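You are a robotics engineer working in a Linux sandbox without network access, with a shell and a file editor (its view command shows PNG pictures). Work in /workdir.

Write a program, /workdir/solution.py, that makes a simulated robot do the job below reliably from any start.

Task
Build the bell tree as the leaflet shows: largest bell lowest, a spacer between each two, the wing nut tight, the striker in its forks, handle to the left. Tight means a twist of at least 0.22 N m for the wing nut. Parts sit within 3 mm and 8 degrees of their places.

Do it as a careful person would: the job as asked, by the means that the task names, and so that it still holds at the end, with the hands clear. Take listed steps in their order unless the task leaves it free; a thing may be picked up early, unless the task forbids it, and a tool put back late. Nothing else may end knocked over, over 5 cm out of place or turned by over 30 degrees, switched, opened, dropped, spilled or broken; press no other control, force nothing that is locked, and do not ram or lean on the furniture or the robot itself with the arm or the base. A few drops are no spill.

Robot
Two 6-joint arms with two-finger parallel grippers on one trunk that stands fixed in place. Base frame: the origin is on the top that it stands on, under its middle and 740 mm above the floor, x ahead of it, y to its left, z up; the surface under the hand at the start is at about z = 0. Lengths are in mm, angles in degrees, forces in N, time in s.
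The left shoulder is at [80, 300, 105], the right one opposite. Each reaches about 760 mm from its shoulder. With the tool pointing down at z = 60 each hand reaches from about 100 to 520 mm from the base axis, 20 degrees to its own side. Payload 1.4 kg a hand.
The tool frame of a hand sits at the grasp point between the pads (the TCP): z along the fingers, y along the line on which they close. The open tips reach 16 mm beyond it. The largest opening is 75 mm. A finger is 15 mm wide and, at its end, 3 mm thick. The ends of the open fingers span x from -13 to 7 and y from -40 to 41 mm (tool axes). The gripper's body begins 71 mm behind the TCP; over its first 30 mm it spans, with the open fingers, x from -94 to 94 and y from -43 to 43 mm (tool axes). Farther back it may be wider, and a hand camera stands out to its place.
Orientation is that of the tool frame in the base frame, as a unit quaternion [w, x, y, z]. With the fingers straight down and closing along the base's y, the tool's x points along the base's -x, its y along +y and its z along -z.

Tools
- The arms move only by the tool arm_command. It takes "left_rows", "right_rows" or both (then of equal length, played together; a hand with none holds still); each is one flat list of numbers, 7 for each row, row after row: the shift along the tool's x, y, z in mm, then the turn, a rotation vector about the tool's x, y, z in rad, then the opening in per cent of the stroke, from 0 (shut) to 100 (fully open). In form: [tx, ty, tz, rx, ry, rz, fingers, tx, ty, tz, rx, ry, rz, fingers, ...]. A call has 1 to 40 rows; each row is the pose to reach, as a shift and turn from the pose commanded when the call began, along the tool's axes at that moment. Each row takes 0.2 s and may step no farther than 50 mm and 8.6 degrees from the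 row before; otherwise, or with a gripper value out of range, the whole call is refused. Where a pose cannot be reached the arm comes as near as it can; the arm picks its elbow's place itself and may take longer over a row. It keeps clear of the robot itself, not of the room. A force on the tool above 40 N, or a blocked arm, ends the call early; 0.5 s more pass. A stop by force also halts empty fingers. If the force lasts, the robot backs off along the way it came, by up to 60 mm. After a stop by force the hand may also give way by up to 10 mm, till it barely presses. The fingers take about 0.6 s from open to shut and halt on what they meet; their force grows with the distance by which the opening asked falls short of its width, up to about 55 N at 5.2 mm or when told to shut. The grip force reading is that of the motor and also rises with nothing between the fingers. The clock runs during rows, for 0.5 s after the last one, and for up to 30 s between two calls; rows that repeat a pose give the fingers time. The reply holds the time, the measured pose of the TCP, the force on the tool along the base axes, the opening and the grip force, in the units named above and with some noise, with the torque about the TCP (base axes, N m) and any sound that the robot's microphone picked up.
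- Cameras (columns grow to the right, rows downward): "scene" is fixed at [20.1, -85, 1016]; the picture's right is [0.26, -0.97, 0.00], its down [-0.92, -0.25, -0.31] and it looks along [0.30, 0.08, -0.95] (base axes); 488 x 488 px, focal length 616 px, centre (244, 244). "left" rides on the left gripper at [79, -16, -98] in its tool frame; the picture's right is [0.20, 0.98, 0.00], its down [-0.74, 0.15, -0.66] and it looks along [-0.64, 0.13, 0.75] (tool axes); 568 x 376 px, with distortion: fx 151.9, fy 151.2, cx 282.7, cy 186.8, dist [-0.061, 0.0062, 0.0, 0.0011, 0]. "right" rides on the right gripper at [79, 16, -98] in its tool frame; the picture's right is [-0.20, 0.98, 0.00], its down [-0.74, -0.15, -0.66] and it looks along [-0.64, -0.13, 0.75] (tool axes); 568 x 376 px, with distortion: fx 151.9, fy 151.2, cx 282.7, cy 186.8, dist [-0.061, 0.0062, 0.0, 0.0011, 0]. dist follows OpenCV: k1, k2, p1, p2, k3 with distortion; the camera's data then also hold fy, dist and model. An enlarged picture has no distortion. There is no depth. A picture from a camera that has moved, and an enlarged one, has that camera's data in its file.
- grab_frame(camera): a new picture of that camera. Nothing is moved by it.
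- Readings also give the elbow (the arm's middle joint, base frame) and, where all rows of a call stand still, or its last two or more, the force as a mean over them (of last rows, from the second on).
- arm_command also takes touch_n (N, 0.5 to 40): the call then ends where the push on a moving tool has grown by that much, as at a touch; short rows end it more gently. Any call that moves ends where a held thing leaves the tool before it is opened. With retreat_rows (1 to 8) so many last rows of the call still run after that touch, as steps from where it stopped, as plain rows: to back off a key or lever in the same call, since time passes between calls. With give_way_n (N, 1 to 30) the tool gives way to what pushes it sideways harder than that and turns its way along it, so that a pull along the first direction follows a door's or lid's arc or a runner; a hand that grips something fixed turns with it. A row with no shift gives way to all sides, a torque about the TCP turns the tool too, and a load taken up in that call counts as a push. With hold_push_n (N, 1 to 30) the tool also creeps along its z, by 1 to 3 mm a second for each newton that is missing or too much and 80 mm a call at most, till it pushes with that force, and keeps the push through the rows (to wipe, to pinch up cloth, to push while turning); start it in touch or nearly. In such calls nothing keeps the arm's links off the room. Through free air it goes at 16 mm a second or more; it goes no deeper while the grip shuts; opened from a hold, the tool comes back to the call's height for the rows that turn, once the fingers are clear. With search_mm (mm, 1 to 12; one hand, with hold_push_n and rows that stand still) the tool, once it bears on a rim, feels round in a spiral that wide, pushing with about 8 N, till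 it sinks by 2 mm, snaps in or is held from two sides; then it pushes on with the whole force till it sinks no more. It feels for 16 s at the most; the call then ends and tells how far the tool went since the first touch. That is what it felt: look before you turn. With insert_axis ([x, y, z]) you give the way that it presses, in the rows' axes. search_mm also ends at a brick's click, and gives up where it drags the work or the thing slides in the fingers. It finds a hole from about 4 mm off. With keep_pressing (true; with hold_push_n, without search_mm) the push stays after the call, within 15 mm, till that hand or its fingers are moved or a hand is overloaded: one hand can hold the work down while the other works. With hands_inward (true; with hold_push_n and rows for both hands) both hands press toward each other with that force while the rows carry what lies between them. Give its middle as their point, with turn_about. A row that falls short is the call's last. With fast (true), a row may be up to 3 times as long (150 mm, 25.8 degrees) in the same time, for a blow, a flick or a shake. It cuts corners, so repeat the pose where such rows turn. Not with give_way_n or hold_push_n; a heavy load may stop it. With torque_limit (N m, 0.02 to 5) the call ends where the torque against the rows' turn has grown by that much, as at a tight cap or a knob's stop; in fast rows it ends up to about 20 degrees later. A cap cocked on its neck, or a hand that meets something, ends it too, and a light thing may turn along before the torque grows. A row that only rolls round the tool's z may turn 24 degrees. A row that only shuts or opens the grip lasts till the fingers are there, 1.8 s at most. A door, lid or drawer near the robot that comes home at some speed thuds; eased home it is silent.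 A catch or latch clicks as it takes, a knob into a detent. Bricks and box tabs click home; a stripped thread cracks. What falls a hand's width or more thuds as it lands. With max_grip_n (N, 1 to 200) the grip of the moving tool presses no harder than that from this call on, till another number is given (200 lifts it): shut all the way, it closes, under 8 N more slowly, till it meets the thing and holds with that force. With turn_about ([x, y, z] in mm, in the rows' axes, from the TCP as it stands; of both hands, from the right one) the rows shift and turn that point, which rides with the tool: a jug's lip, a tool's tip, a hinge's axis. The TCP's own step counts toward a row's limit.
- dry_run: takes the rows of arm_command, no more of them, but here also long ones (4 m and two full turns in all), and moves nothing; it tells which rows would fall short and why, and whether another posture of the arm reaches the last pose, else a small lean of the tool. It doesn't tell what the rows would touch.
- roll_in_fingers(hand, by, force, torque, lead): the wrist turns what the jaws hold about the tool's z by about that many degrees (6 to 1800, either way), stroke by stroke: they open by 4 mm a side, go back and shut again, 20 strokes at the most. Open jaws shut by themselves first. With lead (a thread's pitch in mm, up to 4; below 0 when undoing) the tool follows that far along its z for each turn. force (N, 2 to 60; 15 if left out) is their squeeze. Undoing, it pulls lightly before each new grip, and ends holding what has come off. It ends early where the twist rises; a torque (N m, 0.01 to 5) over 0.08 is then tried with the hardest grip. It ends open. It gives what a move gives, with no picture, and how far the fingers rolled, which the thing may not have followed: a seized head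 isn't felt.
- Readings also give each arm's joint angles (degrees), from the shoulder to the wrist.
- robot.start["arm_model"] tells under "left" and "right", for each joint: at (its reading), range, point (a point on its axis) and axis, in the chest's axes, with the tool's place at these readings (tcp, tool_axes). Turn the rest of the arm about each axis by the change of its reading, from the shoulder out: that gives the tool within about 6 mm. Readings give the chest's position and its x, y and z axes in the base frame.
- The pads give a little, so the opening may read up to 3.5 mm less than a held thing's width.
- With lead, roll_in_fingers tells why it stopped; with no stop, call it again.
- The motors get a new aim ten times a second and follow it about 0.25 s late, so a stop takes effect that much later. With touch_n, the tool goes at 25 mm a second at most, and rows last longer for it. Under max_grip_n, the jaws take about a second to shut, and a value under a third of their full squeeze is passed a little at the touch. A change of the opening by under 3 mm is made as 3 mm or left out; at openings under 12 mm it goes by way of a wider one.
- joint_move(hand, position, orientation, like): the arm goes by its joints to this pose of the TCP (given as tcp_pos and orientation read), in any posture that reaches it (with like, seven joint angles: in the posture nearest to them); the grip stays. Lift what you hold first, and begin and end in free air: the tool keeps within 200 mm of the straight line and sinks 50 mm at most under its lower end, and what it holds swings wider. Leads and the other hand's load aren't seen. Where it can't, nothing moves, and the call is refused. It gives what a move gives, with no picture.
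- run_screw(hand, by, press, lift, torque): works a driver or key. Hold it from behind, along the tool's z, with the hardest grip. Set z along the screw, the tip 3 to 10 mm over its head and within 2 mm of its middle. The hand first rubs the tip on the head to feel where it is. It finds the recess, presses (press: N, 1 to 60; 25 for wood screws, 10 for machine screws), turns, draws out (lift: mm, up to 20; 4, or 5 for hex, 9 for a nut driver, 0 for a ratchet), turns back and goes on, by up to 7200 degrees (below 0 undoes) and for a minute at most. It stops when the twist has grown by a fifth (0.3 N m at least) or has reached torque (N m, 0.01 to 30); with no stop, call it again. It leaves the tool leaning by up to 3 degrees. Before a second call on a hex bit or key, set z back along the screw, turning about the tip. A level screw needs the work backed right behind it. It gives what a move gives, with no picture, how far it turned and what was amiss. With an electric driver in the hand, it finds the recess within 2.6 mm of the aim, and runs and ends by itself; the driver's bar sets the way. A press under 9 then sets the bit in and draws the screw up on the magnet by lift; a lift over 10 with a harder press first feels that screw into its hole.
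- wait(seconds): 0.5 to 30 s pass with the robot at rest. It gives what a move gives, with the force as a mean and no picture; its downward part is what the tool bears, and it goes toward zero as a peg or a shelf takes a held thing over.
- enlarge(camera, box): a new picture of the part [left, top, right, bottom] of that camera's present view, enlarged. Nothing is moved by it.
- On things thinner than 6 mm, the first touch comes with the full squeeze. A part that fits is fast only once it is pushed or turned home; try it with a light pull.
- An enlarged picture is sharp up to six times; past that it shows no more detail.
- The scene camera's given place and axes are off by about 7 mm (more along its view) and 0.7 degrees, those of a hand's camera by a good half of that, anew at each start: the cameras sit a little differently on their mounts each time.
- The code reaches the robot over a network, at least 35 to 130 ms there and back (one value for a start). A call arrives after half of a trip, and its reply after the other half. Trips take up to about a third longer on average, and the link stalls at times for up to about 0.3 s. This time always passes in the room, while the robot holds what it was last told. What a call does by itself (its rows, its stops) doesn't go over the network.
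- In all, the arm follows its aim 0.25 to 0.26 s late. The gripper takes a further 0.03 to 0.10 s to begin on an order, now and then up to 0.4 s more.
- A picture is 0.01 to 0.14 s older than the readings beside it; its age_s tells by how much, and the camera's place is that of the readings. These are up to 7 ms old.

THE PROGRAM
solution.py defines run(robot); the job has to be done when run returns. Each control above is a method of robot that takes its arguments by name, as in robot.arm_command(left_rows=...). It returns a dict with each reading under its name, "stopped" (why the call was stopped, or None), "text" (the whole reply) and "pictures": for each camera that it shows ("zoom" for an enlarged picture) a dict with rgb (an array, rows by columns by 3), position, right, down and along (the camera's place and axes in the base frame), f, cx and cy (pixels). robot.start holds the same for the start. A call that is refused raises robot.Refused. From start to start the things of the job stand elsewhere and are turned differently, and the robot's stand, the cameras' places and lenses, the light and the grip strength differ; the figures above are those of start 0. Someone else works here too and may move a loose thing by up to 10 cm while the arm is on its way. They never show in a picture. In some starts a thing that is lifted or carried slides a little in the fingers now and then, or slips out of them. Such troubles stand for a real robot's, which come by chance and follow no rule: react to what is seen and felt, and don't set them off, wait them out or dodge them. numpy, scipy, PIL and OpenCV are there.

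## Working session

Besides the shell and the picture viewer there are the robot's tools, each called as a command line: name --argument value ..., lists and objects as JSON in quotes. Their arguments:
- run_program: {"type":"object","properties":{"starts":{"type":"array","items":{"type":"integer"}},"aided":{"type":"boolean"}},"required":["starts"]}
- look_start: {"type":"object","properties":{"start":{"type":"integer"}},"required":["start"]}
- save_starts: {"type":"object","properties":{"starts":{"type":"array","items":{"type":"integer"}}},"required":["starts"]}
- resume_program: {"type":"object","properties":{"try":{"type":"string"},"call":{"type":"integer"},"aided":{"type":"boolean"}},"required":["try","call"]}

Start 0 reads:
t: 0.0
left_tcp_pos: [398.0, 294.3, 113.8]
left_orientation: [-0.001, -0.003, 1.0, -0.006]
left_ft_force: [0.1, -0.5, -0.4]
left_moment: [0.03, 0.02, 0.01]
left_opening: 74.9
left_grip_force: 0.0
left_joint angles: [0.5, 24.7, 0.0, 77.0, 78.5, 89.3, 0.9]
left_elbow: [189.9, 298.9, 345.0]
right_tcp_pos: [397.8, -294.9, 124.9]
right_orientation: [-0.006, 0.004, 1.0, 0.004]
right_ft_force: [-0.7, -0.5, -0.2]
right_moment: [0.02, 0.0, -0.01]
right_opening: 74.9
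right_grip_force: 0.0
right_joint angles: [0.5, 25.4, 0.0, 73.6, 81.7, 89.5, 0.9]
right_elbow: [193.0, -298.8, 344.0]
chest position: [0.1, 0.1, 104.9]
chest axes: [[1.0, 0.0, 0.0], [0.0, 1.0, 0.0], [0.0, 0.0, 1.0]]
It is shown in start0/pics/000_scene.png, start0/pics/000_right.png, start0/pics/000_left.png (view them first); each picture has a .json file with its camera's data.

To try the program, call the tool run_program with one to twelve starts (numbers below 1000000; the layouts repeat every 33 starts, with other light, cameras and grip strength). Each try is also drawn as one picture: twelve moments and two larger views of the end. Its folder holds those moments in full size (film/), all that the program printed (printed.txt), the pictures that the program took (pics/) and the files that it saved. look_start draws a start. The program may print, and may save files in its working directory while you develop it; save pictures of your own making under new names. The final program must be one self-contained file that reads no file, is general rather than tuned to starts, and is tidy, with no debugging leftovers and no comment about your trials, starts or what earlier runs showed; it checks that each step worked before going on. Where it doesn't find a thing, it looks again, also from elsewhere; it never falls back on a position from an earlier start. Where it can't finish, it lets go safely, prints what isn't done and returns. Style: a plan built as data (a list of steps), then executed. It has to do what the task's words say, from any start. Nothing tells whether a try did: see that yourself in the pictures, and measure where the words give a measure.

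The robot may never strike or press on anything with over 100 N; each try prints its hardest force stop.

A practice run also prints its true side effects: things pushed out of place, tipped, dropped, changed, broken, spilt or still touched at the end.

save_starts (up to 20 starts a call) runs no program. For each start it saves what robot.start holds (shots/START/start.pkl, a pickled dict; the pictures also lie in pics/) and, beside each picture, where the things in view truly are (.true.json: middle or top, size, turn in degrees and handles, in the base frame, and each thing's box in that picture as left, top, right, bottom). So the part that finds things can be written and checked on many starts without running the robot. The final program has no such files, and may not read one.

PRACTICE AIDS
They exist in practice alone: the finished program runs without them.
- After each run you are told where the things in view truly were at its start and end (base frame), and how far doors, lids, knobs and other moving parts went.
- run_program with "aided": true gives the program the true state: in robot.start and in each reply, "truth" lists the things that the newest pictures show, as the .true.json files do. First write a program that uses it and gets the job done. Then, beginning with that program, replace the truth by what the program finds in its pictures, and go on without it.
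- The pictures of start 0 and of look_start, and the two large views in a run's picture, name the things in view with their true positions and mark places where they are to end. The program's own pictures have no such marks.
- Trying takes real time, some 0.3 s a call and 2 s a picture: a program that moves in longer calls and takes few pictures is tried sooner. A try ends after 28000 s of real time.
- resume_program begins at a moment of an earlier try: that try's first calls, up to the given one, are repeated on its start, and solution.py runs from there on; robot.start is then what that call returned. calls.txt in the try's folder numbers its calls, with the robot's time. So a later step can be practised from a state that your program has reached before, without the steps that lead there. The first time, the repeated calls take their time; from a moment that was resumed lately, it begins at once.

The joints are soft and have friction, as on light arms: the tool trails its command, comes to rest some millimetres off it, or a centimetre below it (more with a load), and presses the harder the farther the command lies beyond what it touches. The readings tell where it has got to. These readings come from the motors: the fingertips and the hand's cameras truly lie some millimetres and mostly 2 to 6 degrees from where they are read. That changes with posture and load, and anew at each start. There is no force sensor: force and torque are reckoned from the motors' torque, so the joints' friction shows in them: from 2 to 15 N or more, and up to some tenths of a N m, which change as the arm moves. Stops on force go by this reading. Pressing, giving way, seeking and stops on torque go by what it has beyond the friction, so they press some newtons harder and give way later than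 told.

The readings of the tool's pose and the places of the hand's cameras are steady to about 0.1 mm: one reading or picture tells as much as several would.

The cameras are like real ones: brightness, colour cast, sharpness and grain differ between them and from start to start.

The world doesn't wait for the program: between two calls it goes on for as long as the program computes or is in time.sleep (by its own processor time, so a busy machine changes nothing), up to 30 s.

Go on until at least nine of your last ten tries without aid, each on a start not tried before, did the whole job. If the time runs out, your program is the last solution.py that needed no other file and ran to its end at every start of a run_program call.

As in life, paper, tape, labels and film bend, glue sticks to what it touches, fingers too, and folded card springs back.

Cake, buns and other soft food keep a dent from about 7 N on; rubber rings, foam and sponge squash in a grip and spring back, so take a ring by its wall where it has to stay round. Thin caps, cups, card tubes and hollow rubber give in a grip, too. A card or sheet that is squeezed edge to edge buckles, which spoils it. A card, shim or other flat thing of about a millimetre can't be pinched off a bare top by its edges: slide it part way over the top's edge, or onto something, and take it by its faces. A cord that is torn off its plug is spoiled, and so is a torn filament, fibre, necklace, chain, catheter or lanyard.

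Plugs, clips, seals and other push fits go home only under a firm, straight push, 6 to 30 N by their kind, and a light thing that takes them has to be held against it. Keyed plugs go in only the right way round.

```bash
cd /workdir; ls -laR . | head -50; for f in start0/pics/*.json; do echo $f; cat $f; echo; done; nproc; free -g; python3 -c "import cv2, scipy, numpy; print(cv2.__version__, scipy.__version__, numpy.__version__)"
```

```text
.:
total 16
drwxr-xr-x  4 agent agent 4096 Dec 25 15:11 .
drwxr-xr-x 22 root  root  4096 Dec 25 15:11 ..
drwxr-xr-x  2 agent agent 4096 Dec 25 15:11 pics
drwxr-xr-x  3 agent agent 4096 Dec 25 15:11 start0

./pics:
total 8
drwxr-xr-x 2 agent agent 4096 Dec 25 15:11 .
drwxr-xr-x 4 agent agent 4096 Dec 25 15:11 ..

./start0:
total 12
drwxr-xr-x 3 agent agent 4096 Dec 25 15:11 .
drwxr-xr-x 4 agent agent 4096 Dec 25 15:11 ..
drwxr-xr-x 2 agent agent 4096 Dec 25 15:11 pics

./start0/pics:
total 960
drwxr-xr-x 2 agent agent   4096 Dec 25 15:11 .
drwxr-xr-x 3 agent agent   4096 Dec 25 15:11 ..
-rw-r--r-- 1 agent agent    269 Jan  1  1970 000_left.json
-rw-r--r-- 1 agent agent 329986 Jan  1  1970 000_left.png
-rw-r--r-- 1 agent agent    270 Jan  1  1970 000_right.json
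-rw-r--r-- 1 agent agent 275473 Jan  1  1970 000_right.png
-rw-r--r-- 1 agent agent    194 Jan  1  1970 000_scene.json
-rw-r--r-- 1 agent agent 348581 Jan  1  1970 000_scene.png
start0/pics/000_left.json
{"position": [320.1, 279.2, 211.9], "right": [-0.2088, 0.9779, -0.009], "down": [0.7388, 0.1637, 0.6537], "along": [0.6407, 0.1299, -0.7567], "f": 151.9, "cx": 282.7, "cy": 186.8, "fy": 151.2, "dist": [-0.061, 0.0062, 0.0, 0.0011, 0], "model": "radial", "age_s": 0.124}
start0/pics/000_right.json
{"position": [319.6, -279.8, 223.4], "right": [0.2092, 0.9779, 0.0081], "down": [0.7446, -0.1646, 0.6469], "along": [0.634, -0.1292, -0.7626], "f": 151.9, "cx": 282.7, "cy": 186.8, "fy": 151.2, "dist": [-0.061, 0.0062, 0.0, 0.0011, 0], "model": "radial", "age_s": 0.111}
start0/pics/000_scene.json
{"position": [20.1, -85.0, 1016.0], "right": [0.2616, -0.9652, 0.0], "down": [-0.9165, -0.2484, -0.3136], "along": [0.3027, 0.082, -0.9496], "f": 616.4, "cx": 244.0, "cy": 244.0, "age_s": 0.136}
2
               total        used        free      shared  buff/cache   available
Mem:               3           0           3           0           0           3
Swap:              0           0           0
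4.12.0 1.16.1 2.3.5
```

View /workdir/start0/pics/000_scene.png

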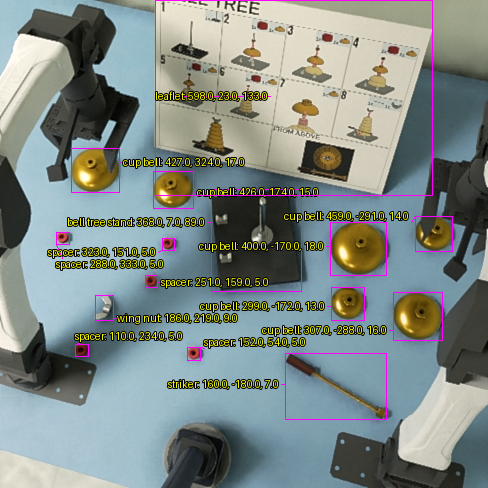

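View /workdir/start0/pics/000_right.png

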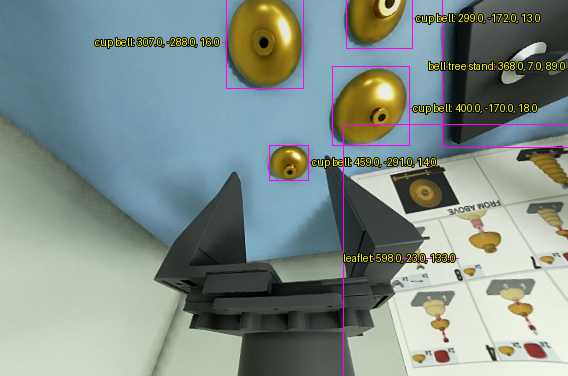

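View /workdir/start0/pics/000_left.png

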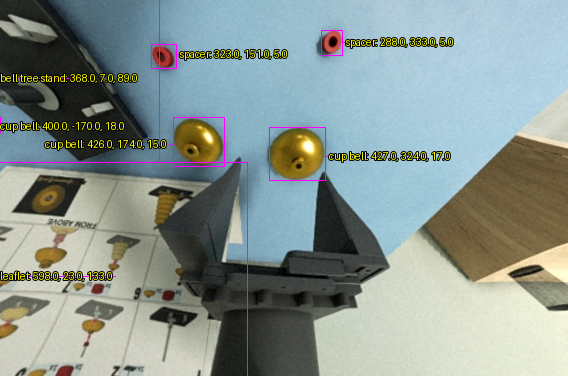

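save_starts --starts '[0,1,2,3,4,5,6,7,8,9,10,11,12,13,14,15,16,17,18,19]'

```text
shots/0: start.pkl, pics/000_scene.true.json, pics/000_right.true.json, pics/000_left.true.json
shots/1: start.pkl, pics/000_scene.true.json, pics/000_right.true.json, pics/000_left.true.json
shots/2: start.pkl, pics/000_scene.true.json, pics/000_right.true.json, pics/000_left.true.json
shots/3: start.pkl, pics/000_scene.true.json, pics/000_right.true.json, pics/000_left.true.json
shots/4: start.pkl, pics/000_scene.true.json, pics/000_right.true.json, pics/000_left.true.json
shots/5: start.pkl, pics/000_scene.true.json, pics/000_right.true.json, pics/000_left.true.json
shots/6: start.pkl, pics/000_scene.true.json, pics/000_right.true.json, pics/000_left.true.json
shots/7: start.pkl, pics/000_scene.true.json, pics/000_right.true.json, pics/000_left.true.json
shots/8: start.pkl, pics/000_scene.true.json, pics/000_right.true.json, pics/000_left.true.json
shots/9: start.pkl, pics/000_scene.true.json, pics/000_right.true.json, pics/000_left.true.json
shots/10: start.pkl, pics/000_scene.true.json, pics/000_right.true.json, pics/000_left.true.json
shots/11: start.pkl, pics/000_scene.true.json, pics/000_right.true.json, pics/000_left.true.json
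shots/12: start.pkl, pics/000_scene.true.json, pics/000_right.true.json, pics/000_left.true.json
shots/13: start.pkl, pics/000_scene.true.json, pics/000_right.true.json, pics/000_left.true.json
shots/14: start.pkl, pics/000_scene.true.json, pics/000_right.true.json, pics/000_left.true.json
shots/15: start.pkl, pics/000_scene.true.json, pics/000_right.true.json, pics/000_left.true.json
shots/16: start.pkl, pics/000_scene.true.json, pics/000_right.true.json, pics/000_left.true.json
shots/17: start.pkl, pics/000_scene.true.json, pics/000_right.true.json, pics/000_left.true.json
shots/18: start.pkl, pics/000_scene.true.json, pics/000_right.true.json, pics/000_left.true.json
shots/19: start.pkl, pics/000_scene.true.json, pics/000_right.true.json, pics/000_left.true.json
```

look_start --start 1

```text
t: 0.0
left_tcp_pos: [397.0, 294.2, 117.8]
left_orientation: [-0.003, -0.002, 1.0, -0.006]
left_ft_force: [0.0, -0.4, 0.3]
left_moment: [0.03, 0.01, -0.01]
left_opening: 75.1
left_grip_force: 0.0
left_joint angles: [0.5, 24.8, 0.0, 76.0, 79.5, 89.3, 0.8]
left_elbow: [191.0, 299.1, 345.1]
right_tcp_pos: [398.0, -294.1, 125.1]
right_orientation: [-0.005, 0.001, 1.0, 0.005]
right_ft_force: [-0.2, 0.2, 0.1]
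right_moment: [0.02, -0.02, -0.01]
right_opening: 75.1
right_grip_force: 0.1
right_joint angles: [0.6, 25.4, 0.0, 73.6, 81.7, 89.4, 0.7]
right_elbow: [193.0, -299.0, 343.9]
chest position: [-0.0, -0.1, 104.9]
chest axes: [[1.0, 0.0, 0.0], [0.0, 1.0, 0.0], [0.0, 0.0, 1.0]]
pictures: runs/002_start1/pics/000_scene.png, runs/002_start1/pics/000_right.png, runs/002_start1/pics/000_left.png
```

save_starts --starts '[20,21,22,23,24,25,26,27,28,29,30,31,32]'

```text
shots/20: start.pkl, pics/000_scene.true.json, pics/000_right.true.json, pics/000_left.true.json
shots/21: start.pkl, pics/000_scene.true.json, pics/000_right.true.json, pics/000_left.true.json
shots/22: start.pkl, pics/000_scene.true.json, pics/000_right.true.json, pics/000_left.true.json
shots/23: start.pkl, pics/000_scene.true.json, pics/000_right.true.json, pics/000_left.true.json
shots/24: start.pkl, pics/000_scene.true.json, pics/000_right.true.json, pics/000_left.true.json
shots/25: start.pkl, pics/000_scene.true.json, pics/000_right.true.json, pics/000_left.true.json
shots/26: start.pkl, pics/000_scene.true.json, pics/000_right.true.json, pics/000_left.true.json
shots/27: start.pkl, pics/000_scene.true.json, pics/000_right.true.json, pics/000_left.true.json
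shots/28: start.pkl, pics/000_scene.true.json, pics/000_right.true.json, pics/000_left.true.json
shots/29: start.pkl, pics/000_scene.true.json, pics/000_right.true.json, pics/000_left.true.json
shots/30: start.pkl, pics/000_scene.true.json, pics/000_right.true.json, pics/000_left.true.json
shots/31: start.pkl, pics/000_scene.true.json, pics/000_right.true.json, pics/000_left.true.json
shots/32: start.pkl, pics/000_scene.true.json, pics/000_right.true.json, pics/000_left.true.json
```

```bash
cd /workdir; ls shots/0 shots/0/pics; cat shots/0/pics/000_scene.true.json; echo; python3 -c "
import pickle
s=pickle.load(open('shots/0/start.pkl','rb'))
for k,v in s.items():
    if k=='pictures':
        for c,p in v.items(): print(c,{a:(b if a!='rgb' else b.shape) for a,b in p.items()})
    else: print(k,repr(v))
"
```

```text
shots/0:
pics
start.pkl

shots/0/pics:
000_left.json
000_left.png
000_left.true.json
000_right.json
000_right.png
000_right.true.json
000_scene.json
000_scene.png
000_scene.true.json
{"time_s": 0.0, "things": [{"name": "bell tree stand", "centre": [368.0, 7.0, 89.0], "size": [170.0, 137.0, 178.0], "yaw": -159.0, "tilt": 0, "foot_top_z": [0.0, 178.0], "box": [211, 189, 301, 291]}, {"name": "cup bell", "centre": [400.0, -170.0, 18.0], "size": [96.0, 96.0, 35.0], "yaw": -91.0, "tilt": 0, "foot_top_z": [0.0, 35.0], "box": [330, 222, 386, 275]}, {"name": "spacer", "centre": [152.0, 54.0, 5.0], "size": [19.0, 19.0, 10.0], "yaw": -121.0, "tilt": 0, "foot_top_z": [0.0, 10.0], "box": [187, 347, 200, 360]}, {"name": "cup bell", "centre": [427.0, 324.0, 17.0], "size": [88.0, 88.0, 33.0], "yaw": -125.0, "tilt": 0, "foot_top_z": [0.0, 33.0], "box": [71, 148, 119, 192]}, {"name": "spacer", "centre": [251.0, 159.0, 5.0], "size": [19.0, 19.0, 10.0], "yaw": -77.0, "tilt":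 0, "foot_top_z": [0.0, 10.0], "box": [145, 275, 157, 287]}, {"name": "cup bell", "centre": [307.0, -288.0, 16.0], "size": [80.0, 80.0, 31.0], "yaw": -7.0, "tilt": 0, "foot_top_z": [0.0, 31.0], "box": [393, 292, 442, 340]}, {"name": "spacer", "centre": [323.0, 151.0, 5.0], "size": [19.0, 19.0, 10.0], "yaw": 88.0, "tilt": 0, "foot_top_z": [0.0, 10.0], "box": [162, 238, 174, 250]}, {"name": "cup bell", "centre": [426.0, 174.0, 15.0], "size": [72.0, 72.0, 29.0], "yaw": 132.0, "tilt": 0, "foot_top_z": [0.0, 29.0], "box": [153, 171, 193, 208]}, {"name": "spacer", "centre": [288.0, 333.0, 5.0], "size": [19.0, 19.0, 10.0], "yaw": -54.0, "tilt": 0, "foot_top_z": [0.0, 10.0], "box": [56, 232, 69, 244]}, {"name": "cup bell", "centre": [459.0, -291.0, 14.0], "size": [64.0, 64.0, 27.0], "yaw": -70.0, "tilt": 0, "foot_top_z": [0.0, 27.0], "box": [415, 216, 452, 251]}, {"name": "spacer", "centre": [110.0, 234.0, 5.0], "size": [19.0, 19.0, 10.0], "yaw": -125.0, "tilt": 0, "foot_top_z": [0.0, 10.0], "box": [75, 344, 88, 356]}, {"name": "cup bell", "centre": [299.0, -172.0, 13.0], "size": [56.0, 56.0, 25.0], "yaw": -81.0, "tilt": 0, "foot_top_z": [0.0, 25.0], "box": [331, 287, 364, 320]}, {"name": "striker", "centre": [160.0, -180.0, 7.0], "size": [175.0, 15.0, 17.0], "yaw": -106.0, "tilt": 30, "foot_top_z": [-4.0, 18.0], "box": [285, 353, 386, 419]}, {"name": "wing nut", "centre": [186.0, 219.0, 9.0], "size": [42.0, 17.0, 21.0], "yaw": 178.0, "tilt": 90, "foot_top_z": [0.0, 17.0], "box": [95, 295, 113, 320]}, {"name": "leaflet", "centre": [598.0, 23.0, 133.0], "size": [420.0, 193.0, 265.0], "yaw": -89.0, "tilt": 0, "foot_top_z": [0.0, 265.0], "box": [155, 0, 432, 195]}]}
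stopped None
text 't: 0.0\nleft_tcp_pos: [398.0, 294.3, 113.8]\nleft_orientation: [-0.001, -0.003, 1.0, -0.006]\nleft_ft_force: [0.1, -0.5, -0.4]\nleft_moment: [0.03, 0.02, 0.01]\nleft_opening: 74.9\nleft_grip_force: 0.0\nleft_joint angles: [0.5, 24.7, 0.0, 77.0, 78.5, 89.3, 0.9]\nleft_elbow: [189.9, 298.9, 345.0]\nright_tcp_pos: [397.8, -294.9, 124.9]\nright_orientation: [-0.006, 0.004, 1.0, 0.004]\nright_ft_force: [-0.7, -0.5, -0.2]\nright_moment: [0.02, 0.0, -0.01]\nright_opening: 74.9\nright_grip_force: 0.0\nright_joint angles: [0.5, 25.4, 0.0, 73.6, 81.7, 89.5, 0.9]\nright_elbow: [193.0, -298.8, 344.0]\nchest position: [0.1, 0.1, 104.9]\nchest axes: [[1.0, 0.0, 0.0], [0.0, 1.0, 0.0], [0.0, 0.0, 1.0]]'
t 0.0
left_tcp_pos [398.0, 294.3, 113.8]
left_orientation [-0.001, -0.003, 1.0, -0.006]
left_ft_force [0.1, -0.5, -0.4]
left_moment [0.03, 0.02, 0.01]
left_opening 74.9
left_grip_force 0.0
left_joint angles [0.5, 24.7, 0.0, 77.0, 78.5, 89.3, 0.9]
left_elbow [189.9, 298.9, 345.0]
right_tcp_pos [397.8, -294.9, 124.9]
right_orientation [-0.006, 0.004, 1.0, 0.004]
right_ft_force [-0.7, -0.5, -0.2]
right_moment [0.02, 0.0, -0.01]
right_opening 74.9
right_grip_force 0.0
right_joint angles [0.5, 25.4, 0.0, 73.6, 81.7, 89.5, 0.9]
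right_elbow [193.0, -298.8, 344.0]
chest position [0.1, 0.1, 104.9]
chest axes [[1.0, 0.0, 0.0], [0.0, 1.0, 0.0], [0.0, 0.0, 1.0]]
scene {'position': array([  20.1,  -85. , 1016. ]), 'right': array([ 0.2616, -0.9652,  0.    ]), 'down': array([-0.9165, -0.2484, -0.3136]), 'along': array([ 0.3027,  0.082 , -0.9496]), 'f': 616.4, 'cx': 244.0, 'cy': 244.0, 'age_s': 0.136, 'rgb': (488, 488, 3)}
right {'position': array([ 319.6, -279.8,  223.4]), 'right': array([0.2092, 0.9779, 0.0081]), 'down': array([ 0.7446, -0.1646,  0.6469]), 'along': array([ 0.634 , -0.1292, -0.7626]), 'f': 151.9, 'cx': 282.7, 'cy': 186.8, 'fy': 151.2, 'dist': array([-0.061 ,  0.0062,  0.    ,  0.0011,  0.    ]), 'model': 'radial', 'age_s': 0.111, 'rgb': (376, 568, 3)}
left {'position': array([320.1, 279.2, 211.9]), 'right': array([-0.2088,  0.9779, -0.009 ]), 'down': array([0.7388, 0.1637, 0.6537]), 'along': array([ 0.6407,  0.1299, -0.7567]), 'f': 151.9, 'cx': 282.7, 'cy': 186.8, 'fy': 151.2, 'dist': array([-0.061 ,  0.0062,  0.    ,  0.0011,  0.    ]), 'model': 'radial', 'age_s': 0.124, 'rgb': (376, 568, 3)}
arm_model {'left': {'at': [0.54, 24.72, 0.0, 76.97, 78.45, 89.34, 0.85], 'range': [[-148.0, 173.0], [-88.0, 118.0], [0.0, 0.0], [2.0, 175.0], [-88.0, 88.0], [2.0, 178.0], [-118.0, 118.0]], 'point': [[60.0, 300.0, -40.9], [80.0, 299.8, 0.0], [80.0, 299.8, 0.0], [190.4, 298.7, 239.8], [442.4, 296.4, 249.0], [481.8, 296.0, 174.9], [442.2, 296.0, 139.7]], 'axis': [[0.0, 0.0, -1.0], [0.0095, 1.0, 0.0], [0.0, 0.0, 0.0], [0.0095, 1.0, 0.0], [0.0095, 1.0, 0.0], [1.0, -0.0095, -0.0023], [0.0024, 0.0114, 0.9999]], 'slides': [False, False, False, False, False, False, False], 'tcp': [397.9, 294.2, 8.8], 'tool_axes': [[-1.0, -0.0054, 0.0025], [-0.0055, 0.9999, -0.0114], [-0.0024, -0.0114, -0.9999]]}, 'right':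 {'at': [0.5, 25.38, 0.0, 73.6, 81.66, 89.48, 0.88], 'range': [[-148.0, 173.0], [-88.0, 118.0], [0.0, 0.0], [2.0, 175.0], [-88.0, 88.0], [2.0, 178.0], [-118.0, 118.0]], 'point': [[60.0, -300.0, -40.9], [80.0, -299.8, 0.0], [80.0, -299.8, 0.0], [193.1, -298.8, 238.6], [444.5, -296.6, 259.6], [483.2, -296.3, 185.1], [443.3, -296.3, 150.3]], 'axis': [[0.0, 0.0, 1.0], [-0.0087, 1.0, 0.0], [0.0, 0.0, 0.0], [-0.0087, 1.0, 0.0], [-0.0087, 1.0, 0.0], [-0.9999, -0.0087, 0.0113], [-0.0113, 0.009, -0.9999]], 'slides': [False, False, False, False, False, False, False], 'tcp': [397.8, -294.9, 19.8], 'tool_axes': [[-0.9999, 0.0067, 0.0114], [0.0068, 0.9999, 0.0089], [-0.0113, 0.009, -0.9999]]}}
```

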